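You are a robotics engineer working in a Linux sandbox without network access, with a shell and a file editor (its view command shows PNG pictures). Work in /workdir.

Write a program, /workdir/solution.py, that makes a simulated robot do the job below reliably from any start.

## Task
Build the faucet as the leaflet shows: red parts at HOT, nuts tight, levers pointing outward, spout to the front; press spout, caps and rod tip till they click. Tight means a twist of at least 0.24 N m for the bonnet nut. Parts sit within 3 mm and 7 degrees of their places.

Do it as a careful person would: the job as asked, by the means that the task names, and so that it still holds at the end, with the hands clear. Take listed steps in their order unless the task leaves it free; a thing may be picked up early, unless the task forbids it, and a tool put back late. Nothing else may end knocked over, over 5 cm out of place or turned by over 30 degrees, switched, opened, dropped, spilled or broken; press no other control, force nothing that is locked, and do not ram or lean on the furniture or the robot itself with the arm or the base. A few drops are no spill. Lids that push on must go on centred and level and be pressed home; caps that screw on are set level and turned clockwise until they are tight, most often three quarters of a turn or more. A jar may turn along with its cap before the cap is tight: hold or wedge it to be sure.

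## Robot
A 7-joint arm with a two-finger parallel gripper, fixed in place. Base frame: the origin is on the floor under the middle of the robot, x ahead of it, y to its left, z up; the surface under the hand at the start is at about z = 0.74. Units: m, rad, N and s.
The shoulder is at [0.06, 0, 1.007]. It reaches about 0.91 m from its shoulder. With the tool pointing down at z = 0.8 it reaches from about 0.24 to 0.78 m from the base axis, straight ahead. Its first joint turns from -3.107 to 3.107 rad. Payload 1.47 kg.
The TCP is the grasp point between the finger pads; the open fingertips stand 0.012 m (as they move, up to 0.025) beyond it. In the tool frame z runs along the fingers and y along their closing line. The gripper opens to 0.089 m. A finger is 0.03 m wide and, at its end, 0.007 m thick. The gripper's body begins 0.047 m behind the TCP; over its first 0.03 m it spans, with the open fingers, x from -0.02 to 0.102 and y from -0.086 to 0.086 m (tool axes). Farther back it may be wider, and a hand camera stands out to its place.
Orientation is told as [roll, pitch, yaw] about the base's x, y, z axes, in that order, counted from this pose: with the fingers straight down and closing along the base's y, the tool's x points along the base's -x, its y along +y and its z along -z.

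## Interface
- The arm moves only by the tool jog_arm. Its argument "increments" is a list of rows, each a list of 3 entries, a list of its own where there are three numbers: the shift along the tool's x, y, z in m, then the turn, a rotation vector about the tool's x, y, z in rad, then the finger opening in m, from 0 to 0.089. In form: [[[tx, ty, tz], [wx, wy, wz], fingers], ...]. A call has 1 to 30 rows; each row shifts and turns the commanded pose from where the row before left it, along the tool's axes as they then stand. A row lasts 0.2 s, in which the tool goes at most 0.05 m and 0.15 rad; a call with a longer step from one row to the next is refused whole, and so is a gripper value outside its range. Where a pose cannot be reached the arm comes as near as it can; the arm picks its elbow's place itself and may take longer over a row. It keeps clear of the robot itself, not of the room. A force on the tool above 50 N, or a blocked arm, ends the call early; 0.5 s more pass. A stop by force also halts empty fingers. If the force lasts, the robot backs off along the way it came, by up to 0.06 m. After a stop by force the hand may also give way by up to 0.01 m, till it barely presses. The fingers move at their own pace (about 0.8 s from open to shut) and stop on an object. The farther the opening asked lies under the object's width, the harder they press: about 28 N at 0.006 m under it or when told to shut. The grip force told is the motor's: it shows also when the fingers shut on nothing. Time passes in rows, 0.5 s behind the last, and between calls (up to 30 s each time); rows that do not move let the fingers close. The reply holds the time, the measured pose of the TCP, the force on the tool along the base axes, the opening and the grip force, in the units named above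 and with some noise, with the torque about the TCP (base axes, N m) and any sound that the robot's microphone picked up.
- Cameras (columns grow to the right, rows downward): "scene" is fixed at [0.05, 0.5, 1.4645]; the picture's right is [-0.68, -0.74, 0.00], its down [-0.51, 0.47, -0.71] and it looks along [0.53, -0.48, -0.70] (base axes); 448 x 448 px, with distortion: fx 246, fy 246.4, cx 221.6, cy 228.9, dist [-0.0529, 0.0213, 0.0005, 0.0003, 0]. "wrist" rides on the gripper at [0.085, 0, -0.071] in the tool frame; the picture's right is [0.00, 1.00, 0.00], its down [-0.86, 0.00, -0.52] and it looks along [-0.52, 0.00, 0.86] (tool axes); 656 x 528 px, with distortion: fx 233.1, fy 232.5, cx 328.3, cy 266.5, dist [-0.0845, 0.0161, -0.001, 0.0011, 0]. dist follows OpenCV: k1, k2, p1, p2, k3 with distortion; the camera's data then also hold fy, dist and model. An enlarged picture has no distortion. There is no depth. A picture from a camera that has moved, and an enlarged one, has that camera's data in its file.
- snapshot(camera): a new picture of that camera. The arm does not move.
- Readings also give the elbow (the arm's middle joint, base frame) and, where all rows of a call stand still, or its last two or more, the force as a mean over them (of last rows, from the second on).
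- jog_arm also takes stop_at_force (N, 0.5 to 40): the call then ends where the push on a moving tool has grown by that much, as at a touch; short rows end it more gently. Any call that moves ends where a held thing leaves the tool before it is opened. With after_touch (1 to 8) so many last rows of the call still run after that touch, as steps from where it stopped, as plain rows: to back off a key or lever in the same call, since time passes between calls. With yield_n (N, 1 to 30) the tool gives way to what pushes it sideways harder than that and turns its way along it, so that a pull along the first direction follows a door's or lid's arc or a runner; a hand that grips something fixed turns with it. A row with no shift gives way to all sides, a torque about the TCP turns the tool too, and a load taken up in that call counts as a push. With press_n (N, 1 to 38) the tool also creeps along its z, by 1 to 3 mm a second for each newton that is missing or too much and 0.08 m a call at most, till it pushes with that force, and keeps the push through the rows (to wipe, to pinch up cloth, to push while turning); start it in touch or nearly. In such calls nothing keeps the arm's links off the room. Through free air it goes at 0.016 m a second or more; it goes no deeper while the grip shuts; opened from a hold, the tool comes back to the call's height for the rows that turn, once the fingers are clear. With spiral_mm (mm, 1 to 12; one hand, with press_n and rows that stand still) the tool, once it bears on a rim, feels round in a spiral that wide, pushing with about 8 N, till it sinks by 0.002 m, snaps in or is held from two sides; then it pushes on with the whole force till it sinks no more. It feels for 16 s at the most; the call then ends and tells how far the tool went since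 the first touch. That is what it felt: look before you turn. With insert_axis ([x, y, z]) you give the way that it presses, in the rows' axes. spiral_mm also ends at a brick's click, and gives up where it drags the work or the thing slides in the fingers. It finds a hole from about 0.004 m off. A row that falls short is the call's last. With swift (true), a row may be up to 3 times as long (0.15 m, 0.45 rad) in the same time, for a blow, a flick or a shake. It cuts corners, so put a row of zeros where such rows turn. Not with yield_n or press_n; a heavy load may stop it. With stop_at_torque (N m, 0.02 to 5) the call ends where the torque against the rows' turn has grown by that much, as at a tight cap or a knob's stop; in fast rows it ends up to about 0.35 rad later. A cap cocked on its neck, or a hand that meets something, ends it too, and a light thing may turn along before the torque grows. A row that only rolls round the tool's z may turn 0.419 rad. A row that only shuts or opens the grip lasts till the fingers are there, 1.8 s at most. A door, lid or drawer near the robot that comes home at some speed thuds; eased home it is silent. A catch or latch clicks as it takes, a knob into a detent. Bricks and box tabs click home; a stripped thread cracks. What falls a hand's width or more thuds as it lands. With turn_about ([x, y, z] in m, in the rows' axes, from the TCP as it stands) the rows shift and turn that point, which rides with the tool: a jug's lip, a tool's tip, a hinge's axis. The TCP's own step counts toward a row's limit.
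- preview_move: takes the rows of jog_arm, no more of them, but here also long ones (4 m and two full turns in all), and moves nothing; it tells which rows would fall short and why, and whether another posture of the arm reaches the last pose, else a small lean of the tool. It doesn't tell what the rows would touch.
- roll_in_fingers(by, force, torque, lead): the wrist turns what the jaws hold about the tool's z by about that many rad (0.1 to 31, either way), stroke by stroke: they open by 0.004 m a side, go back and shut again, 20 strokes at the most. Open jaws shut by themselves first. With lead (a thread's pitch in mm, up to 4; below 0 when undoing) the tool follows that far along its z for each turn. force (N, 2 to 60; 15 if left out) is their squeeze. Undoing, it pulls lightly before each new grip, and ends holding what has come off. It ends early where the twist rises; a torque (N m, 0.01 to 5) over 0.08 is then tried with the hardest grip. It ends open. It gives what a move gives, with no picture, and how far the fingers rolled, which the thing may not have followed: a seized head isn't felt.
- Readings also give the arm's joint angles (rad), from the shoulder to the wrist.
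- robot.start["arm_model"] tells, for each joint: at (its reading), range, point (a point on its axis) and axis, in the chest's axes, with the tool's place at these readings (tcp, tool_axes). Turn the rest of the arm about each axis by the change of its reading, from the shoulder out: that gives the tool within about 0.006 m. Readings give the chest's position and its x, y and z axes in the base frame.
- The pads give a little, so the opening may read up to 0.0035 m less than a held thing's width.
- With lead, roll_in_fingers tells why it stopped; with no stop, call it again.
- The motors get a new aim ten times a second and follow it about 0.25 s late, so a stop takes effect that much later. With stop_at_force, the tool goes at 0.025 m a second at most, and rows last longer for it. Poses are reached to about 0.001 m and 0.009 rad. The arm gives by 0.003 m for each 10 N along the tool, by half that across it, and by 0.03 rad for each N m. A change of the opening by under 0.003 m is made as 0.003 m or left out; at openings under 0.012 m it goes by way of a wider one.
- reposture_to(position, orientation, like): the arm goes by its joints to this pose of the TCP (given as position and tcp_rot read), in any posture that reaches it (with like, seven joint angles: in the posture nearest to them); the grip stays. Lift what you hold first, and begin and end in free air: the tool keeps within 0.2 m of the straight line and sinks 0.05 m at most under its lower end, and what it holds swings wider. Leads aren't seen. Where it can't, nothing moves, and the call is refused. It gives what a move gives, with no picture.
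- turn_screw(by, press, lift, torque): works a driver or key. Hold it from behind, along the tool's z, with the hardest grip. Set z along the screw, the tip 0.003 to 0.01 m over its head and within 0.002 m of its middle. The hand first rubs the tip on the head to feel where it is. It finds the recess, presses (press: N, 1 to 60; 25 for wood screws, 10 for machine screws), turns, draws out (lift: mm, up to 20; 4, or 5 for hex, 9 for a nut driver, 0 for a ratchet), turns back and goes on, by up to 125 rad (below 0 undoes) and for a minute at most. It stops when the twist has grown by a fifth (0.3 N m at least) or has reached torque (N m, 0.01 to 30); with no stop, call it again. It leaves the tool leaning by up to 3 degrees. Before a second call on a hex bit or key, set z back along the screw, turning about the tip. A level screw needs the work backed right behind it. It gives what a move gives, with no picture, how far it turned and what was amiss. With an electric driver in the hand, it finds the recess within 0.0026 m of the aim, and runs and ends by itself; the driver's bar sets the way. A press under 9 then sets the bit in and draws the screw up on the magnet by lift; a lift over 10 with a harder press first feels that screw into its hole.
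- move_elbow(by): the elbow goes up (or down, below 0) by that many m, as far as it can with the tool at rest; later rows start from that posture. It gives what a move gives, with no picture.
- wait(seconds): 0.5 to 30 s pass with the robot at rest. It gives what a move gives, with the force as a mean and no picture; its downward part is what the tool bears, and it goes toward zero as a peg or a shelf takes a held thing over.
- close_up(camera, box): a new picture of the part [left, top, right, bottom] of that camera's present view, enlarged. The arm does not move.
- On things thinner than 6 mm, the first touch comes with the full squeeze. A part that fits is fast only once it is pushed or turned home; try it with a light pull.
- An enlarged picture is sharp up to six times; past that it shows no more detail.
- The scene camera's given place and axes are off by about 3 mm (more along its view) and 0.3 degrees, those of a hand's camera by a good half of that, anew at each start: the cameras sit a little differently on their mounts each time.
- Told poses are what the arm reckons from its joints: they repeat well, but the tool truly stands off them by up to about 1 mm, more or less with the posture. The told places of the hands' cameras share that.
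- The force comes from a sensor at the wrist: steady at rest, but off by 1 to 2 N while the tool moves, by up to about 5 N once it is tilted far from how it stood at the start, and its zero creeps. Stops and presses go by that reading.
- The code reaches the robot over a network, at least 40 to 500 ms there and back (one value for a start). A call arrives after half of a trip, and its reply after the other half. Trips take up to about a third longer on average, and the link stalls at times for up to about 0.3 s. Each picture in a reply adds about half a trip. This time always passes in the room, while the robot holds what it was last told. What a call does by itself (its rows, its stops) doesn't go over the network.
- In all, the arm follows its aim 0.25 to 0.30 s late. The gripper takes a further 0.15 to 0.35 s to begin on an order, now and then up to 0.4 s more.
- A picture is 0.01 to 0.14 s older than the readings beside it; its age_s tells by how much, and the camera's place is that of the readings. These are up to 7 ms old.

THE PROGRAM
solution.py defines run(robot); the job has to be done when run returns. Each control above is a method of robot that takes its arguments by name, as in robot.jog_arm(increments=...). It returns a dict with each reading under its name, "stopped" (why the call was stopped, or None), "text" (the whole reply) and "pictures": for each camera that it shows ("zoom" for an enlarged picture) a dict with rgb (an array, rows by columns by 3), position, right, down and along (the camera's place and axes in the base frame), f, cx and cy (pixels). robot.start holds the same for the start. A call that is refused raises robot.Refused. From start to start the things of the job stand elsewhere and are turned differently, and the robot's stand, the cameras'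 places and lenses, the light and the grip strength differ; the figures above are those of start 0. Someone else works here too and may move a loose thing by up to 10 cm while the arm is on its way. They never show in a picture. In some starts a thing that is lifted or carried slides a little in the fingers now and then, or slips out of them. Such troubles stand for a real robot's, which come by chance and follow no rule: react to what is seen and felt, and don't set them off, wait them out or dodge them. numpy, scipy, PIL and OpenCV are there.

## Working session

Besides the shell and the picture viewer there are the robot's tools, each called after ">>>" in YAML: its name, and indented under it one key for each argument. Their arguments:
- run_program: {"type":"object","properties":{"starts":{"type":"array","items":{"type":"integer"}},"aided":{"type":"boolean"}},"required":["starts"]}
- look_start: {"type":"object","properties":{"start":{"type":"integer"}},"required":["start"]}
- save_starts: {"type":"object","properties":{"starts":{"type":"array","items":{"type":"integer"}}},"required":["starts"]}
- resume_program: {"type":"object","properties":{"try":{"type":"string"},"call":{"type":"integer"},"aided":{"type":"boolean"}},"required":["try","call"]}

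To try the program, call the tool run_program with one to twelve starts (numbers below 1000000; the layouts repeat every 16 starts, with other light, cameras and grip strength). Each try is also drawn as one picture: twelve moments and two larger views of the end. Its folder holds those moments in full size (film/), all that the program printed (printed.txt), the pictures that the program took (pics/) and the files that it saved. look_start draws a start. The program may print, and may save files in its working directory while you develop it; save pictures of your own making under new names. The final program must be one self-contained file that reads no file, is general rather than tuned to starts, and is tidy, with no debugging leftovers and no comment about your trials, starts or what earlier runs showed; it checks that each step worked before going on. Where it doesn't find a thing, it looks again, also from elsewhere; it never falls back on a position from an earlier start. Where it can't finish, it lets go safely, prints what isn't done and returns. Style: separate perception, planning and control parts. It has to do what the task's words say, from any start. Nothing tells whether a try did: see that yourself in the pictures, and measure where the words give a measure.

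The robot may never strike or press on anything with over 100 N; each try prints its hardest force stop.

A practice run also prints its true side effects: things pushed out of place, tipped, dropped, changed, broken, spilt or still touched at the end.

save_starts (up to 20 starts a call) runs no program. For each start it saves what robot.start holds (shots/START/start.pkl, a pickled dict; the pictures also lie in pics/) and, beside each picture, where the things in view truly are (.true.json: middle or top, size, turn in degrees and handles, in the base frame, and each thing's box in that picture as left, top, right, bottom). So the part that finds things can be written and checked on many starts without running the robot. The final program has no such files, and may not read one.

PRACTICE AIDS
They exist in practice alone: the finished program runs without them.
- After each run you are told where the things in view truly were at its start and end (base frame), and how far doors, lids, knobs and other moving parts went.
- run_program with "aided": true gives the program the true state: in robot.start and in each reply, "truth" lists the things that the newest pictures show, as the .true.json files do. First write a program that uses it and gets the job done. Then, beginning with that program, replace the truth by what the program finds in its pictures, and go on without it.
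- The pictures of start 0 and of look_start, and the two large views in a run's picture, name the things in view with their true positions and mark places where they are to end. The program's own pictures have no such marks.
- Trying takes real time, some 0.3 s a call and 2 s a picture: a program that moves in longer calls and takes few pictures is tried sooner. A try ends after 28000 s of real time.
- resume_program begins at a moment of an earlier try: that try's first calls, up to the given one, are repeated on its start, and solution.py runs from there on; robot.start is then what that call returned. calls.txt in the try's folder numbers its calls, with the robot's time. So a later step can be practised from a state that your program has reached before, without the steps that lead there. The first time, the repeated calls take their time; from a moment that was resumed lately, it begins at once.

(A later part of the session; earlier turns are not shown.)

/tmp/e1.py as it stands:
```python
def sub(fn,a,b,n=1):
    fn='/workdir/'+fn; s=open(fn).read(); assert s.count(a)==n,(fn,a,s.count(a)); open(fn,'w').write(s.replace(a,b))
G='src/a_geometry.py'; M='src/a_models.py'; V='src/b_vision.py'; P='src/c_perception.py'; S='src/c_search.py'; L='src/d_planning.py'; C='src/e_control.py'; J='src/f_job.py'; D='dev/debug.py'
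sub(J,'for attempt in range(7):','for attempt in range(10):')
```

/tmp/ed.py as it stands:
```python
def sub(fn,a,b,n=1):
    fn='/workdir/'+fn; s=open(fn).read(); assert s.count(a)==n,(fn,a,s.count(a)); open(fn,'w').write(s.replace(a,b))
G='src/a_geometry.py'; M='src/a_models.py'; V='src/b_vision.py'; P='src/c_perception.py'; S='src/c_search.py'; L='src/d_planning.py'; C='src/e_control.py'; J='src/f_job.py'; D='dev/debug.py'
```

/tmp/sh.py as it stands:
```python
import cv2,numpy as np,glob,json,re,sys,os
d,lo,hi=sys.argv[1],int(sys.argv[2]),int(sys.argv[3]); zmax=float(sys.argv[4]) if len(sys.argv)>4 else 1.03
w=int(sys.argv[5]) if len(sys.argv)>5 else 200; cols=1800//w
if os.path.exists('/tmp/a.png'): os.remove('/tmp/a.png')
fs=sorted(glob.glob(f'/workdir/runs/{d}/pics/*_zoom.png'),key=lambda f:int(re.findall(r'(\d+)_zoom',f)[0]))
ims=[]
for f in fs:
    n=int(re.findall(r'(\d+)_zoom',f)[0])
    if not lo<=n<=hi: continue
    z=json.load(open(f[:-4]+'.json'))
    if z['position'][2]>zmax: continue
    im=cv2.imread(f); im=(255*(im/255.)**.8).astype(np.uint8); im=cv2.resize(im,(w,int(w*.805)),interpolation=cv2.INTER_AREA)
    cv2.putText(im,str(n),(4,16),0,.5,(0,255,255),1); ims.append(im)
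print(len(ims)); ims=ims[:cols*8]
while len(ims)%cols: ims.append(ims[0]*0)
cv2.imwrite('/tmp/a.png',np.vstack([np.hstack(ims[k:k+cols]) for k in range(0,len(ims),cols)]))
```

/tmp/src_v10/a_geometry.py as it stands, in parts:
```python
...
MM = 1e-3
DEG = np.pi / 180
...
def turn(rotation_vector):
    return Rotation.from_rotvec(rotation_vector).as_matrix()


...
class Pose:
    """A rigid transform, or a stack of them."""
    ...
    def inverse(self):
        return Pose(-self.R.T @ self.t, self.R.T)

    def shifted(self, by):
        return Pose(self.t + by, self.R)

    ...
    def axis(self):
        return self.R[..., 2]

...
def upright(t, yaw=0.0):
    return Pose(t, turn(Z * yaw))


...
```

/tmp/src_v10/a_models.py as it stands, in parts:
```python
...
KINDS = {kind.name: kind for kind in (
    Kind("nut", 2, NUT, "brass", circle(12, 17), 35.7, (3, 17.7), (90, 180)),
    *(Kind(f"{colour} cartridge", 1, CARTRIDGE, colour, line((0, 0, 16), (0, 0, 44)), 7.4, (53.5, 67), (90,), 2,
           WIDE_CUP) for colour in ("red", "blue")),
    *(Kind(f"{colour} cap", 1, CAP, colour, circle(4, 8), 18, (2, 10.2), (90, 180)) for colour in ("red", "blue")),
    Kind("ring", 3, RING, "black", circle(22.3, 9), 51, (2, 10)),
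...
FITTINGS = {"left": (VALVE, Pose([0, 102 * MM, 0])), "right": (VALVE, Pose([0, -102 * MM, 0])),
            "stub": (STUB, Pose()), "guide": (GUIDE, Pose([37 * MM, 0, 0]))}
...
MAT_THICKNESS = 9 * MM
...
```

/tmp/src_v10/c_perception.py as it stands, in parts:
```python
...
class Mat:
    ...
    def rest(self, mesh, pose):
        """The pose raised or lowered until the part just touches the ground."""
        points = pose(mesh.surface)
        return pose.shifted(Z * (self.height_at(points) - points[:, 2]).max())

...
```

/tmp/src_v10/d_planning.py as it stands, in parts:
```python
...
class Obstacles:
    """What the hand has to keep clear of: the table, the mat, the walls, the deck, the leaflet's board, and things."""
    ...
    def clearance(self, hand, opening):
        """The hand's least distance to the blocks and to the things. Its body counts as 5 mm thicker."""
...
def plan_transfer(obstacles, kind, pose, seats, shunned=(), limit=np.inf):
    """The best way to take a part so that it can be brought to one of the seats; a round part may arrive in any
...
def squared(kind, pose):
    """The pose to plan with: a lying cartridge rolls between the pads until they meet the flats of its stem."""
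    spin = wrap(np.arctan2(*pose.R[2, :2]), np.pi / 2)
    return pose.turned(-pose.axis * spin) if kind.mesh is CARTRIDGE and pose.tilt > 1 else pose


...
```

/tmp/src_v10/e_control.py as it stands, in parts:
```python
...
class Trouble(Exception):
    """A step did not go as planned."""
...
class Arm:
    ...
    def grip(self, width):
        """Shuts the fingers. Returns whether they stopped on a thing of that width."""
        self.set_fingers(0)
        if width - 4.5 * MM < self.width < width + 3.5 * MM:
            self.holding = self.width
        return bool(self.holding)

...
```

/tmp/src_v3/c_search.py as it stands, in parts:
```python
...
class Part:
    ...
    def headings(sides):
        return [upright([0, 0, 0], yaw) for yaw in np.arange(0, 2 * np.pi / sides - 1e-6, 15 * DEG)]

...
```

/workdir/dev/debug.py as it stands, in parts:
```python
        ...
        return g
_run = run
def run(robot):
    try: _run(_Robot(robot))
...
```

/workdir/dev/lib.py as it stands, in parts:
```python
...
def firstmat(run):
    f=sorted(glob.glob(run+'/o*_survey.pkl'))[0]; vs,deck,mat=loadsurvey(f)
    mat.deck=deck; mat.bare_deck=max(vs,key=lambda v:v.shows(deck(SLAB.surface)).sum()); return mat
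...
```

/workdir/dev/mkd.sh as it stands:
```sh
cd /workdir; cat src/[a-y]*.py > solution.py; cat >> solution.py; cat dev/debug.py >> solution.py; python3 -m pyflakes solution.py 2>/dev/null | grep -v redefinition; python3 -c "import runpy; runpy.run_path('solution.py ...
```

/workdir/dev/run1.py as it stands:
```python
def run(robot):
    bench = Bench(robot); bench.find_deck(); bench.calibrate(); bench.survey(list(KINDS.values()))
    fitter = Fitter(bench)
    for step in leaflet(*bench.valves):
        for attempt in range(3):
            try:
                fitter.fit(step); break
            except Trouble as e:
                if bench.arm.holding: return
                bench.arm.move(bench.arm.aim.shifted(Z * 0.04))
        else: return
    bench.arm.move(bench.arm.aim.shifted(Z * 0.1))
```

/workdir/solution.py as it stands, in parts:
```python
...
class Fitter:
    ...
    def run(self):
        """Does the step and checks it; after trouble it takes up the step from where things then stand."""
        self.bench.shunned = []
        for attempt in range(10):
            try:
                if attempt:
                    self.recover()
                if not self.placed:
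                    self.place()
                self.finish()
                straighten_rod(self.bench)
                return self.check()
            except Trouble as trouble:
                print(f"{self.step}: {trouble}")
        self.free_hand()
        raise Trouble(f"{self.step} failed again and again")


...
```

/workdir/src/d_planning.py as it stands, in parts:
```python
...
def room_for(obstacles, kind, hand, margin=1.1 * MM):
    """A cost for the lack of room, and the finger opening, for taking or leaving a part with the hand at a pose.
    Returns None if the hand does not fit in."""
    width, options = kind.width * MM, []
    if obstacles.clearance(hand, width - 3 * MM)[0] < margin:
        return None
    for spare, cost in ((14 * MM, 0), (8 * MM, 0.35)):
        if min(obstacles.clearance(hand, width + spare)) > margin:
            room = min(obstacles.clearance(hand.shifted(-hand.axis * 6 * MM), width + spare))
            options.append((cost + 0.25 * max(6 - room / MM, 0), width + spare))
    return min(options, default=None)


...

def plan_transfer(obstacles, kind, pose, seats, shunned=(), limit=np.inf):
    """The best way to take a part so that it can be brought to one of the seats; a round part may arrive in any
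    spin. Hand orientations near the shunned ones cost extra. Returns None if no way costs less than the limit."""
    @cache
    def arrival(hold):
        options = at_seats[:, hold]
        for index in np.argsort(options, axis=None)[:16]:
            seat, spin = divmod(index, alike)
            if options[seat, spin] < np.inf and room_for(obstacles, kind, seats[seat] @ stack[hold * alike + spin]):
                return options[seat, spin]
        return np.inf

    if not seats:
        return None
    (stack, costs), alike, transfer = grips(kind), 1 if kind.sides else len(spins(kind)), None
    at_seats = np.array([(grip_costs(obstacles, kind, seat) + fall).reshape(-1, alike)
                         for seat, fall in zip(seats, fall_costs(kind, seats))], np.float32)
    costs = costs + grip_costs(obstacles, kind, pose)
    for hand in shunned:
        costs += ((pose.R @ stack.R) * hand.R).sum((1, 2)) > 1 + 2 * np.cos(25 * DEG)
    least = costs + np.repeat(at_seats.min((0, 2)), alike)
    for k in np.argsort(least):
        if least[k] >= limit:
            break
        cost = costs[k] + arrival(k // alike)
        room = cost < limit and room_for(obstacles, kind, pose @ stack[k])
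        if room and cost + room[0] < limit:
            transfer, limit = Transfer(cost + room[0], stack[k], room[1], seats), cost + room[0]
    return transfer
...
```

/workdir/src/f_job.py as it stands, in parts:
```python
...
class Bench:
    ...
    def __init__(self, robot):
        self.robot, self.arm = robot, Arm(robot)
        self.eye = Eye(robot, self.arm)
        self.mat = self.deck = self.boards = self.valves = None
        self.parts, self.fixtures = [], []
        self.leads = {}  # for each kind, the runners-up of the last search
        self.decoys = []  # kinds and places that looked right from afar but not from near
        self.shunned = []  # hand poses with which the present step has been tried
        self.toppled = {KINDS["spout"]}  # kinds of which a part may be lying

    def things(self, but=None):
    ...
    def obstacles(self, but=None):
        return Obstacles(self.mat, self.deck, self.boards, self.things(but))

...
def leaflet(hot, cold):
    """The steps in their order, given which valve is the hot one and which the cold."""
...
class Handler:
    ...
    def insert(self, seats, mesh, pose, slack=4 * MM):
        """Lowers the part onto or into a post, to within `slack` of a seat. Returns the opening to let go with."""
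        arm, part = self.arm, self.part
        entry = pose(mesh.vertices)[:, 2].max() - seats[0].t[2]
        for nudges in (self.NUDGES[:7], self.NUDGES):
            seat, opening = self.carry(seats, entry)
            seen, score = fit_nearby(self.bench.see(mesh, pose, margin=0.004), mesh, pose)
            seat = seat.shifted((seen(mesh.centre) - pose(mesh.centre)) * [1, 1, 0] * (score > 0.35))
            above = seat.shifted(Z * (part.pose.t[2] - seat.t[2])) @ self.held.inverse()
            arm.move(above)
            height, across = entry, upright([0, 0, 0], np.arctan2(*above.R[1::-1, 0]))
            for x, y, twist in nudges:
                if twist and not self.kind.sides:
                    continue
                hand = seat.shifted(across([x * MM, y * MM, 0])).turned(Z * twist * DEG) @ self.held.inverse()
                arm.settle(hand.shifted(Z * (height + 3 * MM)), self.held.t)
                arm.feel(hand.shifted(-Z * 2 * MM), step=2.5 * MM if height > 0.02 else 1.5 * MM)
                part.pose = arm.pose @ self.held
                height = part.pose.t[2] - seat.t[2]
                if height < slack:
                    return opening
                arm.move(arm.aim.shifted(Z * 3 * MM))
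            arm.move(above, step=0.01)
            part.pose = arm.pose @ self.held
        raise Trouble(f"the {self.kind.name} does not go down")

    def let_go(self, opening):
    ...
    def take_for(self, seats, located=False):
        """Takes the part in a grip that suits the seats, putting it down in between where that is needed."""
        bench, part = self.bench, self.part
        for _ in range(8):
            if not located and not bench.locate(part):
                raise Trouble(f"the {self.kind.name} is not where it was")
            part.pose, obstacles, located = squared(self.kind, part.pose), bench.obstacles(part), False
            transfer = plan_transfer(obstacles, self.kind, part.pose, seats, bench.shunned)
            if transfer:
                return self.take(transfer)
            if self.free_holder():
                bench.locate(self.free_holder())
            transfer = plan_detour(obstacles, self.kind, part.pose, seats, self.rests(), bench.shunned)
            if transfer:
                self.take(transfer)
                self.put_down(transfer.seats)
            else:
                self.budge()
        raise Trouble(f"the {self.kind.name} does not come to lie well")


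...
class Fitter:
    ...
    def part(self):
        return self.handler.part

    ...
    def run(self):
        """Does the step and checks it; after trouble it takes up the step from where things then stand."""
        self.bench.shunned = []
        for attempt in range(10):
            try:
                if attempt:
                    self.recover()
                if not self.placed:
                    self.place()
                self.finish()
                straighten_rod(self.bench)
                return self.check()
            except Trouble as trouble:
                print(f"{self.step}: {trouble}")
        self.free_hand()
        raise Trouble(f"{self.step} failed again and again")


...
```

```bash
cd /workdir; cp /tmp/solution_v10.py solution.py; for s in 203 205; do echo == $s; sed -n '/LAYING/,$p' runs/048_start$s/log.txt | grep -v spot | cut -c1-190 | head -75; done
```

```text
== 203
[133|340] LAYING 20 True
[135|347]   fit_nearby bell s=0.74 d(tool)=[ 0.3 -0.1  0.4] 
[139|354]     grip 44.0 of 45.0 F [ 0.2 -0.1  0.2] 27.9N
[144|369]   in_hand bell s=0.78 d(tool)=[ 0.  0. -0.] r=[ 0.1 -0.4  0.1] err [ 0.2 -0.2  0.2] tilt 90 yaw -60.0
[148|375]     touch [ 0.5 -0.4 33.5] F [0.3 0.3 1. ]
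[150|378]     SET DOWN tilt 90 lean 35
[150|378] STEP bell (right) real 554s
[154|385]   locate bell s=0.69 at [293.3 499.8 771.8] moved [-5.3  9.1 -0.2] tilt 90.0 yaw 122 err [ 0.6 -0.7 -0.2] tilt 90 yaw -60.0
[154|385]   plan cost 4.24 grip-lean 68 lean 23 roll -0.57 at [-12.9   0.   17.7] open 59 (1.4s)
[156|394]   fit_nearby bell s=0.81 d(tool)=[ 0.2  0.2 -0.1] 
[159|401]     grip 44.9 of 45.0 F [-0.1 -0.3 -0.1] 27.1N
[163|409]   in_hand bell s=0.78 d(tool)=[ 0.3 -0.   0.5] r=[-0.  -0.2 -0.6] err [ 0.8 -0.3  0.7] tilt 1 yaw 20.0
[164|409]    post visible 23 of 352 lean [ 61. -29.   0.] [-0.4   0.41  0.74  2.19  1.87  0.63 -2.62]
[164|409]   fit_nearby cartridge s=0.71 d(tool)=[0.2 0.7 0.6] 
[170|421]     touch [-0.3 -0.6  5.5] F [-0.3 -0.4  1. ]
[176|427]     touch [-0.4 -0.3  5.4] F [1.4 0.6 0.9]
[181|432]     touch [0.  0.2 5.2] F [-0.  0.  1.]
[184|435]     touch [-0.1 -0.   5.3] F [-0.4 -0.2  1.2]
[190|441]     touch [-0.4 -0.2  5.3] F [1.4 0.6 0.4]
[194|447]   in_hand bell s=0.77 d(tool)=[-0.  0. -0.] r=[-0.  0.  0.] err [ 0.7 -0.8  0.3] tilt 0 yaw 20.0
[195|447]    post visible 24 of 351 lean [ 61. -29.   0.] [-0.36  0.39  0.69  2.2   1.88  0.64 -2.6 ]
[195|447]   fit_nearby cartridge s=0.75 d(tool)=[0.3 0.7 0.7] 
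[201|458]     touch [-0.3 -0.8  5.1] F [0.4 0.  1.5]
[207|464]     touch [-0.  -0.4  5.3] F [2.  0.8 1.4]
[213|470]     touch [-0.   0.1  5.1] F [ 0.  -0.2  1.2]
[216|473]     touch [-0.2  0.1  5.5] F [-0.4 -0.1  1.3]
[221|478]     touch [-0.3 -0.4  5.3] F [-0.3 -0.1  1.4]
[227|483]     touch [-0.1 -0.9  7.4] F [3.6 4.5 1.6]
[231|488]     touch [0.2 1.  5.1] F [-2.1 -2.4  1.8]
[237|494]     touch [ 0.2 -0.4  5.6] F [-0.5  0.8  0.6]
[243|500]     touch [0.  0.5 5.3] F [-0.1 -0.9  1.1]
[249|506]     touch [-0.5 -0.5  5.4] F [ 0.8 -0.3  1.8]
[255|512]     touch [0.4 0.5 5.4] F [0.  0.9 0.7]
[257|516] TROUBLE the bell does not go down at [0.586 0.309 0.886] in ['_run2', '_fit2', 'run', 'place', 'insert']
[259|517]   in_hand bell s=0.78 d(tool)=[-0.1  0.   0. ] r=[-0.  -0.1  0.1] err [0.7 0.  0.4] tilt 0 yaw 20.0
[262|525]   in_hand bell s=0.79 d(tool)=[ 0.  0. -0.] r=[-0.  -0.1 -0. ] err [ 0.8 -0.2 -0.3] tilt 90 yaw -29.0
[264|530]     touch [-0.2 -0.2 34.3] F [-0.3  0.   0.5]
[266|532]     SET DOWN tilt 90 lean 24
[270|540]   on_post bell s=0.27 off [-5.1 -6.  -3.2] tilt 27 err [ 278.6 -182.5   24.3] tilt 90 yaw -30.0
[286|594]   locate spout s=0.68 at [703.7  96.2 751. ] moved [-2.3 -3.  -1.8] tilt 4.8 yaw -135 err [ 1.8  2.4 -1.8] tilt 5 yaw -45.0
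[290|600]   locate bell s=0.38 at [627.5 -29.6 773.4] moved [  1.1 -17.8  -0.2] tilt 97.2 yaw 137 err [ 329.3 -518.8   -1.4] tilt 90 yaw -30.0
[294|634]   locate bell s=0.34 at [397.1 224.2 781.6] moved [ 8.9 -6.1 -0.4] tilt 120.3 yaw 135 err [  96.9 -267.1   -1.7] tilt 90 yaw -30.0
[298|656]   locate bell s=0.33 at [710.6  19.  770.3] moved [29.   8.   7.4] tilt 67.6 yaw -140 err [ 381.9 -471.2    6.9] tilt 90 yaw -30.0
[302|693]   locate bell s=0.32 at [417.1 206.2 782.7] moved [ 9.8 -5.3  0.5] tilt 121.1 yaw 136 err [ 116.8 -285.3   -0.9] tilt 90 yaw -30.0
[306|717]   locate bell s=0.32 at [110.5 491.6 778. ] moved [ -5.3 -10.2   2.3] tilt 101.1 yaw 113 err [-187.8    2.2    1.7] tilt 90 yaw -30.0
[310|743]   locate bell s=0.32 at [598.2   1.4 774.5] moved [-7.9 -7.2  0.4] tilt 98.9 yaw 137 err [ 300.  -487.9   -1. ] tilt 90 yaw -30.0
[326|799]   locate bell s=0.41 at [165.1 367.9 759.7] moved [-18.9 -11.9  -1. ] tilt 84.5 yaw -45 err [-164.8 -152.9  -10.2] tilt 90 yaw -30.0
[330|813]   locate bell s=0.68 at [302.8 484.8 771.8] moved [ 0.4  0.3 -0.3] tilt 90.3 yaw 152 err [ 0.  -0.7 -0.3] tilt 90 yaw -30.0
[334|823]   locate bell s=0.71 at [302.7 484.7 771.7] moved [-0.  -0.1 -0.1] tilt 90.2 yaw 151 err [ 0.  -0.8 -0.4] tilt 90 yaw -30.0
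[334|823]   plan cost 4.30 grip-lean 68 lean 23 roll -0.05 at [-7.9  0.  17.7] open 59 (1.6s)
[336|832]   fit_nearby bell s=0.81 d(tool)=[-0.2  0.1  0.1] 
[342|843]     grip 44.4 of 45.0 F [-0.   0.1  0.3] 27.8N
[346|850]   in_hand bell s=0.75 d(tool)=[ 0.4 -0.  -0.1] r=[ 0.1  0.  -0.4] err [-0.5  0.1 -0.5] tilt 1 yaw 19.0
[347|850]    post visible 16 of 353 lean [ 61. -29.   0.] [-0.93  1.28  1.48  2.31  0.76 -0.23 -2.11]
[347|850]   fit_nearby cartridge s=0.77 d(tool)=[ 0.1 -0.3  0.3] 
[353|862]     touch [ 0.1  0.5 10.2] F [-0.2 -0.4  1.3]
[356|866]     touch [-0.1 -0.2 10. ] F [ 0.  -0.4  1.3]
[361|871]     touch [ 0.4  0.1 10. ] F [-2.1 -0.9  0.8]
[367|877]     touch [ 0.6 -0.1 10.1] F [-2.  -0.7  2.3]
[373|882]     touch [ 0.4 -0.2 10.2] F [ 0.7 -0.3  1. ]
[377|888]   in_hand bell s=0.76 d(tool)=[-0.  0.  0.] r=[ 0.1 -0.1  0. ] err [-0.2 -0.1 -0.5] tilt 0 yaw 19.0
[378|888]    post visible 18 of 355 lean [ 61. -29.   0.] [-0.93  1.25  1.46  2.32  0.66 -0.23 -2.  ]
[378|888]   fit_nearby cartridge s=0.73 d(tool)=[ 0.1 -0.3  0.2] 
[383|898]     touch [-0.1 -0.4 10.3] F [ 0.7  0.2 -0.1]
[388|903]     touch [ 0.   0.1 10.1] F [0.  0.2 1.2]
[391|906]     touch [ 0.1  0.5 10.1] F [ 0.2 -0.3  1.2]
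[395|910]     touch [ 0.2 -0.4 10. ] F [-1.9 -1.2  2. ]
[400|915]     touch [ 0.2  0.2 10. ] F [ 0.4 -0.4  0.9]
[405|920]     touch [-0.3 -0.5 10.1] F [0.3 1.6 0.6]
[411|926]     touch [ 0.6  0.7 10.1] F [-1.7 -2.7 -0.9]
[417|932]     touch [ 0.6 -0.6 10.1] F [ 0.1  1.  -0.4]
[423|938]     touch [-0.1  0.2 10.1] F [ 0.1 -1.1  1.1]
[427|942]     touch [-0.3 -0.4 11.2] F [ 1.6  0.2 -0.3]
[431|946]     touch [ 0.5  0.5 10. ] F [-1.  -0.6  1.4]
[433|950] TROUBLE the bell does not go down at [0.585 0.308 0.88 ] in ['_run2', '_fit2', 'run', 'place', 'insert']
== 205
[128|321] LAYING 20 True
[130|327]   fit_nearby bell s=0.70 d(tool)=[-0.3 -0.3 -0.5] 
[135|335]     grip 44.8 of 45.0 F [-0.1 -0.2  0.1] 27.6N
[140|346]   in_hand bell s=0.78 d(tool)=[-0.1  0.   0.2] r=[ 0.  -0.2  0.6] err [-0.5 -0.3  0.6] tilt 90 yaw -92.0
[143|351]     touch [ 0.3 -0.2 35.4] F [ 0.3 -0.2  1. ]
[145|354]     SET DOWN tilt 90 lean 35
[145|354] STEP bell (right) real 536s
[149|360]   locate bell s=0.73 at [ 478.4 -229.4  772.4] moved [ -0.2 -10.    0.5] tilt 90.4 yaw -10 err [-0.1 -0.   0.3] tilt 90 yaw 91.0
[149|360]   plan cost 3.93 grip-lean 56 lean 34 roll 0.49 at [-11.6   0.   24.1] open 59 (0.4s)
[151|369]   fit_nearby bell s=0.69 d(tool)=[ 1.  -0.1 -0.6] 
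[157|379]     grip 44.8 of 45.0 F [-0.1 -0.1  0. ] 27.6N
[161|386]   in_hand bell s=0.78 d(tool)=[-0.6 -0.1  1.4] r=[-0.1  0.2 -0.5] err [0.2 0.1 0.5] tilt 0 yaw -42.0
[162|386]    post visible 72 of 327 lean [-49. -28.   0.] [ 0.09  0.05  0.14  2.45 -1.4   0.95  2.35]
[162|386]   fit_nearby cartridge s=0.30 d(tool)=[0.2 0.1 0.3] 
[165|395]     touch [0.6 0.2 3. ] F [-0.8 -0.1  1.3]
[169|399]   check bell s=0.80 d(tool)=[-0.2 -0.5  0.1] r=[-0.6 -0.2  0.3] err [0.1 0.4 0.7] tilt 0 yaw -42.0
[169|399]   plan cost 3.86 grip-lean 45 lean 45 roll -1.36 at [ 4.2  0.  27.6] open 59 (5.7s)
[169|399] LAYING 60 True
[171|409]   fit_nearby bell s=0.64 d(tool)=[ 0.3 -0.6 -0.3] 
[177|418]     grip 44.5 of 45.0 F [-0.8 -0.7  1.3] 23.7N
[182|429]   in_hand bell s=0.79 d(tool)=[ 0.2  0.  -0.2] r=[ 0.  -0.2 -0.2] err [-0.3  0.5  0.7] tilt 90 yaw 1.0
[187|435]     touch [-0.3  0.8 38.5] F [-0.2  0.2  1. ]
[189|438]     SET DOWN tilt 90 lean 46
[189|438] STEP bell (right) real 630s
[193|445]   locate bell s=0.75 at [ 504.3 -241.2  771.8] moved [ 3.9 -0.6 -0. ] tilt 90.0 yaw -12 err [-0.7  0.3 -0.2] tilt 90 yaw 0.0
[193|445]   plan cost 3.89 grip-lean 45 lean 46 roll -1.20 at [ 4.2  0.  27.6] open 59 (3.1s)
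[195|457]   fit_nearby bell s=0.75 d(tool)=[-0.2  0.1 -0.3] 
[199|465]     grip 44.8 of 45.0 F [-0.1 -0.1  0.1] 27.2N
[203|472]   in_hand bell s=0.78 d(tool)=[-0.1  0.2 -0. ] r=[ 0.1 -0.1 -1. ] err [-0.  -0.6  0.6] tilt 1 yaw -30.0
[204|472]    post visible 197 of 389 lean [45. -0.  0.] [-0.34  0.4  -0.13  1.85  0.74  1.39  0.78]
[204|472]   fit_nearby cartridge s=0.69 d(tool)=[ 0.7 -0.3 -0.6] 
[208|482]     touch [-0.7  0.5  4. ] F [ 0.8 -0.9  0. ]
[212|485]   check bell s=0.72 d(tool)=[ 0.1  0.5 -0. ] r=[-0.5  0.2 -0.5] err [0.2 0.  0.8] tilt 0 yaw -31.0
[212|485]   plan cost 4.13 grip-lean 45 lean 45 roll -1.34 at [ 4.2  0.  27.6] open 59 (7.7s)
[212|485] LAYING -70 True
[214|495]   fit_nearby bell s=0.68 d(tool)=[-0.4  0.1  0.4] 
[218|502]     grip 46.8 of 45.0 F [-0.   0.2  1.6] 27.3N
[223|515]   in_hand bell s=0.81 d(tool)=[-2.9  0.1  2.5] r=[ 0.   3.5 -0.4] err [0.2 0.5 0.2] tilt 93 yaw -178.0
[228|521]     touch [ 0.3  0.  43.1] F [-0.4 -0.2  1.5]
[230|524]     SET DOWN tilt 90 lean 45
[230|524] STEP bell (right) real 775s
[234|531]   locate bell s=0.57 at [ 503.4 -196.3  772.3] moved [2.5 0.  0.3] tilt 90.4 yaw 1 err [-0.5  0.2  0.1] tilt 90 yaw -180.0
[234|531]   plan cost 4.12 grip-lean 45 lean 48 roll 1.89 at [ 4.2 -0.  27.6] open 59 (3.6s)
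[236|551]   fit_nearby bell s=0.73 d(tool)=[-0.1  0.3 -0.3] 
[240|559]     grip 47.2 of 45.0 F [-0.3  0.1  1.6] 27.7N
[244|568]   in_hand bell s=0.49 d(tool)=[-2.5  0.2  2.9] r=[-0.1  7.1  0.8] err [ 43.4 166.3 117.4] tilt 90 yaw -179.0
[244|568] TROUBLE the bell is held badly at [ 0.544 -0.074  0.888] in ['_fit2', 'run', 'place', 'insert', 'carry']
[246|570]   in_hand bell s=0.48 d(tool)=[-0.1 -0.1  0.2] r=[-0.   0.   0.3] err [ 43.3 166.4 157.3] tilt 90 yaw -179.0
[249|579]   in_hand bell s=0.42 d(tool)=[-0.  -0.1  0.1] r=[ 0.1 -0.1 -0.7] err [-35.1  -1.5  45.1] tilt 90 yaw -179.0
[251|581]   in_hand bell s=0.41 d(tool)=[-0.4  0.   0.5] r=[ 0.   0.  -0.1] err [-35.5  -1.5  44.2] tilt 90 yaw -179.0
[253|583]   in_hand bell s=0.43 d(tool)=[-0.2 -0.   0.3] r=[ 0.   0.  -0.2] err [-35.8  -1.3  44.1] tilt 90 yaw -180.0
[255|585]   in_hand bell s=0.43 d(tool)=[ 0.3  0.  -0.3] r=[-0.  -0.   0.1] err [-35.5  -0.5  44.6] tilt 90 yaw -180.0
[257|587]   in_hand bell s=0.43 d(tool)=[ 0.3  0.  -0.4] r=[ 0.1 -0.  -0.1] err [-35.7  -1.9  44.7] tilt 90 yaw -179.0
[257|587] TROUBLE the bell is held badly at [ 0.469 -0.221  0.837] in ['recover', 'free_hand', 'give_up', 'put_down', 'carry']
[259|591]     stopped: stopped in row 3: the held thing left the tool; the commanded pose is now the measured one
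[259|592] TROUBLE the part left the fingers at [ 0.5   -0.218  0.827] in ['move', 'follow', 'command', '_note2', 'note']
[261|595] TROUBLE bell (right) failed again and again at [ 0.5   -0.218  0.872] in ['run', 'run', '_run2', '_fit2', 'run']
[262|597] END real 882s cpu 138s 316MB
```

```bash
cd /workdir && cat /tmp/ed.py - > /tmp/e1.py <<'E'
sub(L,'''    width, options = kind.width * MM, []
    if obstacles.clearance(hand, width - 3 * MM)[0] < margin:
        return None
''','''    width, options = kind.width * MM, []
    to_blocks, to_things = obstacles.clearance(hand, width - 3 * MM)
    if to_blocks < margin or to_things < min(margin, 0.5 * MM):
        return None
''')
sub(L,'''def plan_transfer(obstacles, kind, pose, seats, shunned=(), limit=np.inf):
    """The best way to take a part so that it can be brought to one of the seats; a round part may arrive in any
    spin. Hand orientations near the shunned ones cost extra. Returns None if no way costs less than the limit."""
''','''def plan_transfer(obstacles, kind, pose, seats, shunned=(), misfits=(), limit=np.inf):
    """The best way to take a part so that it can be brought to one of the seats; a round part may arrive in any
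    spin. Hand orientations near the shunned ones cost extra, and so do grips that lean as one of the misfits does.
    Returns None if no way costs less than the limit."""
''')
sub(L,'''    least = costs + np.repeat(''','''    for grip in misfits:
        costs += abs(stack.axis[:, 2] - grip.axis[2]) < 0.15
    least = costs + np.repeat(''')
sub(J,'''        self.shunned = []  # hand poses with which the present step has been tried
''','''        self.shunned = []  # hand poses with which the present step has been tried
        self.misfits = []  # grips in which its part has not gone down
''')
sub(J,'''        raise Trouble(f"the {self.kind.name} does not go down")
''','''        self.bench.misfits.append(self.held.inverse())
        raise Trouble(f"the {self.kind.name} does not go down")
''')
sub(J,'plan_transfer(obstacles, self.kind, part.pose, seats, bench.shunned)','plan_transfer(obstacles, self.kind, part.pose, seats, bench.shunned, bench.misfits)')
sub(J,'        self.bench.shunned = []\n','        self.bench.shunned, self.bench.misfits = [], []\n')
E
python3 /tmp/e1.py; grep -n "plan_transfer(" src/*.py; cat > /tmp/cmp.py <<'E'
# compare plans for every step, standing and lying, with the old and the new room check
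exec(open('/workdir/dev/lib.py').read())
new=room_for
def old(obstacles, kind, hand, margin=1.1 * MM):
    width, options = kind.width * MM, []
    if obstacles.clearance(hand, width - 3 * MM)[0] < margin: return None
    for spare, cost in ((14 * MM, 0), (8 * MM, 0.35)):
        if min(obstacles.clearance(hand, width + spare)) > margin:
            room = min(obstacles.clearance(hand.shifted(-hand.axis * 6 * MM), width + spare))
            options.append((cost + 0.25 * max(6 - room / MM, 0), width + spare))
    return min(options, default=None)
for run_ in ('035_start32','035_start47'):
  mat=firstmat('/workdir/runs/'+run_); deck=mat.deck; steps=leaflet('left','right'); rng=np.random.default_rng(0)
  for i,step in enumerate(steps):
    K=KINDS[step.kind]
    things=[(KINDS[s.kind].mesh,deck@FITTINGS[s.fitting][1]@upright([0,0,(s.height-s.sinks)*MM],s.headings[0]*DEG)) for s in steps[:i]]+[(m,deck@p) for m,p in FITTINGS.values()]
    o=Obstacles(mat,deck,[deck@Pose([.14,0,-MAT_THICKNESS])],things)
    seats=[deck@FITTINGS[step.fitting][1]@upright([0,0,step.height*MM],h*DEG) for h in step.headings]
    out=[]
    for tilt in (0,)+K.falls[:1]:
        p=Pose(R=turn(Z*rng.uniform(0,6))@turn(X*tilt*DEG)); p=mat.rest(K.mesh,p.shifted(deck([-.12,.1,0])-p(K.mesh.centre)))
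        r=[]
        for f in (old,new):
            room_for=f; t=plan_transfer(o,K,squared(K,p),seats)
            r.append('-' if not t else f'{t.cost:.2f}/{np.arccos(min(1,-t.grip.axis[2]))/DEG:.0f}')
        out.append(f'{tilt}: {r[0]}'+('' if r[0]==r[1] else ' -> '+r[1]))
    print(step,*out,sep='   ',flush=True)
E
time python3 /tmp/cmp.py; python3 /tmp/sh.py 047_start205 400 520
```

```text
src/d_planning.py:264:def plan_transfer(obstacles, kind, pose, seats, shunned=(), misfits=(), limit=np.inf):
src/d_planning.py:314:        transfer = plan_transfer(obstacles, kind, rest, seats, limit=limit)
src/d_planning.py:330:                transfer = plan_transfer(obstacles, kind, pose, goals[-1], shunned)
src/f_job.py:476:            transfer = plan_transfer(obstacles, self.kind, part.pose, seats, bench.shunned, bench.misfits)
src/f_job.py:506:        transfer = plan_transfer(bench.obstacles(part), kind, pose, [home])
ring (left)   0: 0.16/0
ring (stub)   0: 0.16/0
ring (right)   0: 0.16/0
red cartridge (left)   0: 0.15/0   90: -
blue cartridge (right)   0: 0.07/0   90: 3.77/33
nut (left)   0: 0.01/0   90: 3.23/24
nut (right)   0: 0.01/0   90: -
bell (left)   0: 0.01/0   90: -
bell (right)   0: 0.01/0   90: 3.54/33 -> 3.74/33
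lever (left)   0: 0.22/0   90: -
lever (right)   0: 1.28/16   90: -
red cap (left)   0: 0.14/0   90: 4.48/45 -> -
blue cap (right)   0: 0.13/0   90: 3.72/33 -> 4.09/33
rod (guide)   0: 0.01/0   90: -
tip (guide)   0: 0.01/0   90: 3.81/33
spout (stub)   0: -   96: -
ring (left)   0: 0.16/0
ring (stub)   0: 0.16/0
ring (right)   0: 0.16/0
red cartridge (left)   0: 0.09/0   90: -
blue cartridge (right)   0: 0.03/0   90: 5.34/56
nut (left)   0: 0.01/0   90: 3.99/56
nut (right)   0: 0.01/0   90: 3.47/33
bell (left)   0: 0.01/0   90: 3.47/24 -> 3.51/24
bell (right)   0: 0.04/0   90: 3.12/24 -> 3.17/24
lever (left)   0: 0.18/0   90: -
lever (right)   0: 0.34/0   90: -
red cap (left)   0: 0.16/0   90: 3.84/33 -> 4.47/33
blue cap (right)   0: 0.16/0   90: 3.90/33 -> 4.54/33
rod (guide)   0: 0.01/0   90: 6.38/68
tip (guide)   0: 0.04/0   90: 4.10/33
spout (stub)   0: -0.65/0   96: -
18
real	0m53.694s
user	0m57.557s
sys	0m0.274s
```

View /tmp/a.png

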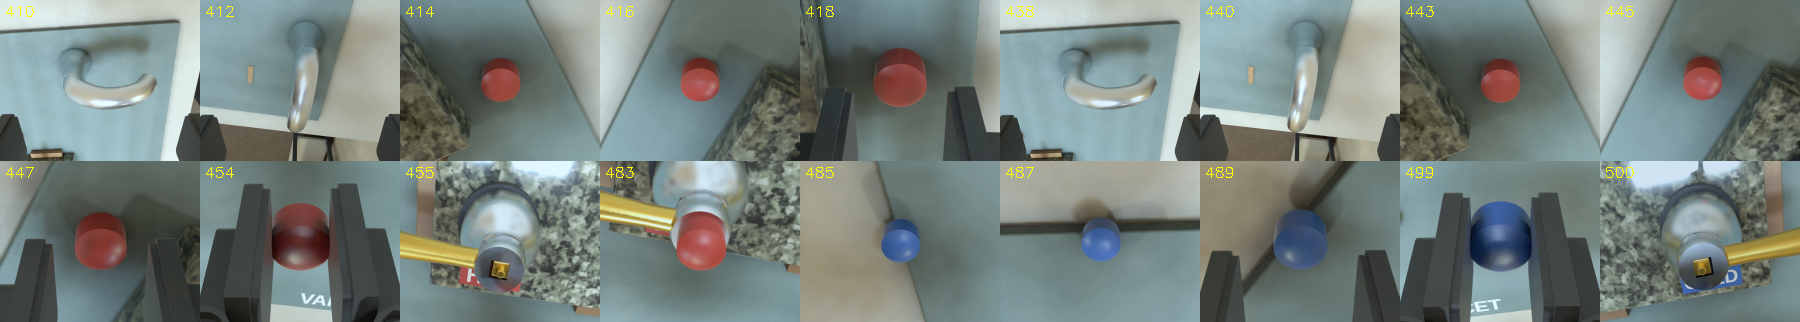

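```bash
cd /workdir && cat > dev/mkt.sh <<'F'
# dev build with a test appended after the logging wrappers, and two attempts a step
cd /workdir; sh dev/mkd.sh </dev/null; python3 - "$1" <<'E'
import sys
s=open('/workdir/solution.py').read(); t=open(sys.argv[1]).read()
open('/workdir/solution.py','w').write(s.replace('for attempt in range(10):','for attempt in range(3):').replace("_run = run\n",t+"_run = run\n"))
E
python3 -c "import solution"
F
sh dev/mkt.sh dev/lying_test.py
```

```text
(no output)
```

>>> run_program:
  starts: [203,205,200,207]
  aided: true

```text
start 203: the program ran to its end; ended at 697 s after 314 calls; force stops 0; side effects: none; picture: runs/049_start203/film.png
truly, at the start (base frame, m): red cartridge middle [0.696, 0.287, 0.785], turned -45.0 degrees; chrome bell cover middle [0.808, 0.074, 0.762], turned 33.0 degrees; faucet lever middle [0.583, 0.117, 0.757], turned -45.0 degrees; blue cartridge middle [0.413, 0.569, 0.785], turned -45.0 degrees; chrome bell cover middle [0.276, 0.653, 0.771], turned -64.0 degrees; faucet lever middle [0.244, 0.456, 0.757], turned 135.0 degrees; black base ring middle [0.353, 0.263, 0.754], turned -46.0 degrees; black base ring middle [0.289, 0.36, 0.754], turned 77.0 degrees; black base ring middle [0.633, 0.209, 0.754], turned -45.0 degrees; bonnet nut middle [0.756, 0.246, 0.758], turned 109.0 degrees; red index cap middle [0.562, 0.223, 0.755], turned -94.0 degrees; bonnet nut middle [0.36, 0.622, 0.758], turned -45.0 degrees; blue index cap middle [0.393, 0.648, 0.755], turned -147.0 degrees; faucet spout middle [0.673, 0.066, 0.803], turned -45.0 degrees; brass rod tip middle [0.51, 0.253, 0.757], turned 92.0 degrees; faucet parts board middle [0.477, 0.35, 0.756], turned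 -45.0 degrees
truly, at the end (base frame, m): red cartridge middle [0.696, 0.287, 0.785], turned -45.0 degrees; chrome bell cover middle [0.592, 0.321, 0.801], turned -16.0 degrees; faucet lever middle [0.583, 0.117, 0.757], turned -45.0 degrees; blue cartridge middle [0.592, 0.321, 0.809], turned -45.0 degrees; chrome bell cover middle [0.276, 0.653, 0.771], turned -64.0 degrees; faucet lever middle [0.244, 0.456, 0.757], turned 135.0 degrees; black base ring middle [0.353, 0.263, 0.754], turned -46.0 degrees; black base ring middle [0.289, 0.36, 0.754], turned 77.0 degrees; black base ring middle [0.591, 0.32, 0.774], turned -29.0 degrees; drain lift rod middle [0.269, 0.58, 0.794], turned -45.0 degrees; red index cap middle [0.562, 0.223, 0.755], turned -94.0 degrees; bonnet nut middle [0.36, 0.622, 0.758], turned -45.0 degrees; blue index cap middle [0.393, 0.648, 0.755], turned -147.0 degrees; faucet spout middle [0.673, 0.064, 0.802], turned -44.0 degrees; brass rod tip middle [0.51, 0.253, 0.757], turned 92.0 degrees; faucet deck middle [0.52, 0.393, 0.777], turned -45.0 degrees
The faucet is built.

start 205: the program ran to its end; ended at 662 s after 293 calls; force stops 0; side effects: none; picture: runs/049_start205/film.png
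truly, at the start (base frame, m): red cartridge middle [0.595, -0.19, 0.785], turned -90.0 degrees; chrome bell cover middle [0.606, -0.377, 0.771], turned -1.0 degrees; faucet lever middle [0.378, -0.234, 0.757], turned -171.0 degrees; blue cartridge middle [0.595, 0.21, 0.785], turned -90.0 degrees; chrome bell cover middle [0.326, 0.245, 0.771], turned 70.0 degrees; faucet lever middle [0.395, 0.25, 0.757], turned 90.0 degrees; black base ring middle [0.305, 0.337, 0.751], turned -22.0 degrees; black base ring middle [0.364, 0.105, 0.754], turned -70.0 degrees; black base ring middle [0.385, -0.167, 0.754], turned -88.0 degrees; drain lift rod middle [0.5, 0.32, 0.794], turned -90.0 degrees; bonnet nut middle [0.595, -0.265, 0.758], turned -90.0 degrees; red index cap middle [0.623, -0.116, 0.755], turned -180.0 degrees; bonnet nut middle [0.579, 0.278, 0.758], turned -157.0 degrees; blue index cap middle [0.588, 0.399, 0.755], turned -6.0 degrees; faucet spout middle [0.423, -0.33, 0.803], turned -90.0 degrees; brass rod tip middle [0.432, 0.002, 0.757], turned 54.0 degrees
truly, at the end (base frame, m): red cartridge middle [0.595, -0.19, 0.785], turned -90.0 degrees; chrome bell cover middle [0.545, -0.092, 0.801], turned 167.0 degrees; faucet lever middle [0.378, -0.234, 0.757], turned -171.0 degrees; blue cartridge middle [0.545, -0.092, 0.809], turned -90.0 degrees; chrome bell cover middle [0.326, 0.245, 0.771], turned 70.0 degrees; faucet lever middle [0.395, 0.25, 0.757], turned 90.0 degrees; black base ring middle [0.305, 0.337, 0.751], turned -22.0 degrees; black base ring middle [0.364, 0.105, 0.754], turned -70.0 degrees; black base ring middle [0.544, -0.092, 0.774], turned -76.0 degrees; drain lift rod middle [0.5, 0.32, 0.794], turned -90.0 degrees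; red index cap middle [0.623, -0.116, 0.755], turned -180.0 degrees; bonnet nut middle [0.579, 0.278, 0.758], turned -157.0 degrees; blue index cap middle [0.588, 0.399, 0.755], turned -6.0 degrees; faucet spout middle [0.421, -0.331, 0.802], turned -89.0 degrees; brass rod tip middle [0.432, 0.002, 0.757], turned 54.0 degrees; faucet deck middle [0.545, 0.01, 0.777], turned -90.0 degrees
The faucet is built.

start 200: the program ran to its end; ended at 799 s after 304 calls; force stops 0; side effects: none; picture: runs/049_start200/film.png
truly, at the start (base frame, m): red cartridge middle [0.555, 0.287, 0.785], turned -45.0 degrees; chrome bell cover middle [0.741, 0.134, 0.762], turned 11.0 degrees; faucet lever middle [0.443, 0.132, 0.757], turned 126.0 degrees; blue cartridge middle [0.272, 0.569, 0.785], turned -45.0 degrees; chrome bell cover middle [-0.042, 0.462, 0.767], turned 34.0 degrees; faucet lever middle [0.102, 0.456, 0.757], turned 135.0 degrees; black base ring middle [0.293, 0.186, 0.754], turned 58.0 degrees; black base ring middle [0.187, 0.384, 0.754], turned 141.0 degrees; black base ring middle [0.414, 0.212, 0.754], turned 40.0 degrees; drain lift rod middle [0.127, 0.58, 0.794], turned -45.0 degrees; bonnet nut middle [0.608, 0.234, 0.758], turned -45.0 degrees; red index cap middle [0.525, 0.351, 0.755], turned -37.0 degrees; bonnet nut middle [0.236, 0.614, 0.758], turned 51.0 degrees; blue index cap middle [0.104, 0.644, 0.755], turned 174.0 degrees; faucet spout middle [0.532, 0.066, 0.803], turned -45.0 degrees; brass rod tip middle [0.329, 0.309, 0.757], turned 148.0 degrees
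truly, at the end (base frame, m): red cartridge middle [0.555, 0.287, 0.785], turned -45.0 degrees; chrome bell cover middle [0.45, 0.32, 0.801], turned 82.0 degrees; faucet lever middle [0.443, 0.132, 0.757], turned 126.0 degrees; blue cartridge middle [0.45, 0.319, 0.809], turned -45.0 degrees; chrome bell cover middle [-0.042, 0.462, 0.767], turned 34.0 degrees; faucet lever middle [0.102, 0.456, 0.757], turned 135.0 degrees; black base ring middle [0.293, 0.186, 0.754], turned 58.0 degrees; black base ring middle [0.187, 0.384, 0.754], turned 141.0 degrees; black base ring middle [0.451, 0.321, 0.774], turned 45.0 degrees; drain lift rod middle [0.127, 0.58, 0.794], turned -45.0 degrees; red index cap middle [0.525, 0.351, 0.755], turned -37.0 degrees; bonnet nut middle [0.236, 0.614, 0.758], turned 51.0 degrees; blue index cap middle [0.104, 0.644, 0.755], turned 174.0 degrees; faucet spout middle [0.535, 0.062, 0.802], turned -40.0 degrees; brass rod tip middle [0.329, 0.309, 0.757], turned 148.0 degrees; faucet deck middle [0.378, 0.392, 0.777], turned -45.0 degrees
The faucet is built.

start 207: the program ran to its end; ended at 672 s after 306 calls; force stops 0; side effects: none; picture: runs/049_start207/film.png
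truly, at the start (base frame, m): red cartridge middle [0.732, 0.251, 0.785], turned -45.0 degrees; chrome bell cover middle [0.863, 0.065, 0.762], turned 37.0 degrees; faucet lever middle [0.619, 0.081, 0.757], turned -45.0 degrees; blue cartridge middle [0.449, 0.534, 0.785], turned -45.0 degrees; chrome bell cover middle [0.142, 0.425, 0.767], turned 65.0 degrees; faucet lever middle [0.279, 0.421, 0.757], turned 135.0 degrees; black base ring middle [0.368, 0.258, 0.754], turned -153.0 degrees; black base ring middle [0.344, 0.342, 0.754], turned 61.0 degrees; black base ring middle [0.667, 0.206, 0.754], turned 46.0 degrees; drain lift rod middle [0.304, 0.545, 0.794], turned -45.0 degrees; bonnet nut middle [0.785, 0.198, 0.758], turned -45.0 degrees; red index cap middle [0.555, 0.21, 0.755], turned 28.0 degrees; bonnet nut middle [0.393, 0.601, 0.758], turned 9.0 degrees; blue index cap middle [0.373, 0.539, 0.755], turned 69.0 degrees; faucet spout middle [0.709, 0.031, 0.803], turned -45.0 degrees; brass rod tip middle [0.47, 0.207, 0.757], turned 50.0 degrees
truly, at the end (base frame, m): red cartridge middle [0.732, 0.251, 0.785], turned -45.0 degrees; chrome bell cover middle [0.627, 0.286, 0.801], turned -90.0 degrees; faucet lever middle [0.619, 0.081, 0.757], turned -45.0 degrees; blue cartridge middle [0.627, 0.285, 0.809], turned -45.0 degrees; chrome bell cover middle [0.142, 0.425, 0.767], turned 64.0 degrees; faucet lever middle [0.279, 0.421, 0.757], turned 135.0 degrees; black base ring middle [0.368, 0.258, 0.754], turned -153.0 degrees; black base ring middle [0.344, 0.342, 0.754], turned 61.0 degrees; black base ring middle [0.627, 0.284, 0.774], turned -33.0 degrees; drain lift rod middle [0.304, 0.545, 0.794], turned -45.0 degrees; red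 index cap middle [0.555, 0.21, 0.755], turned 28.0 degrees; bonnet nut middle [0.393, 0.601, 0.758], turned 9.0 degrees; blue index cap middle [0.373, 0.539, 0.755], turned 69.0 degrees; faucet spout middle [0.709, 0.029, 0.802], turned -44.0 degrees; brass rod tip middle [0.47, 0.207, 0.757], turned 50.0 degrees; faucet deck middle [0.555, 0.357, 0.777], turned -45.0 degrees
The faucet is built.
```

```bash
cd /workdir && sh dev/mk3.sh </dev/null; wc solution.py; awk 'length>120{print FILENAME": "FNR": "length}' solution.py; grep -n "lying_test\|truth\|pickle\|open(" solution.py | head -20; python3 -c "import ast;ast.parse(open('solution.py').read());print('ok')"; cat dev/mk3.sh; ls runs 2>/dev/null | tail -5; ls
```

```text
  2164  13699 109855 solution.py
ok
cd /workdir; cat src/[a-y]*.py > solution.py; cat >> solution.py
048_start205
049_start200
049_start203
049_start205
049_start207
dev
pics
runs
shots
solution.py
src
start0
```

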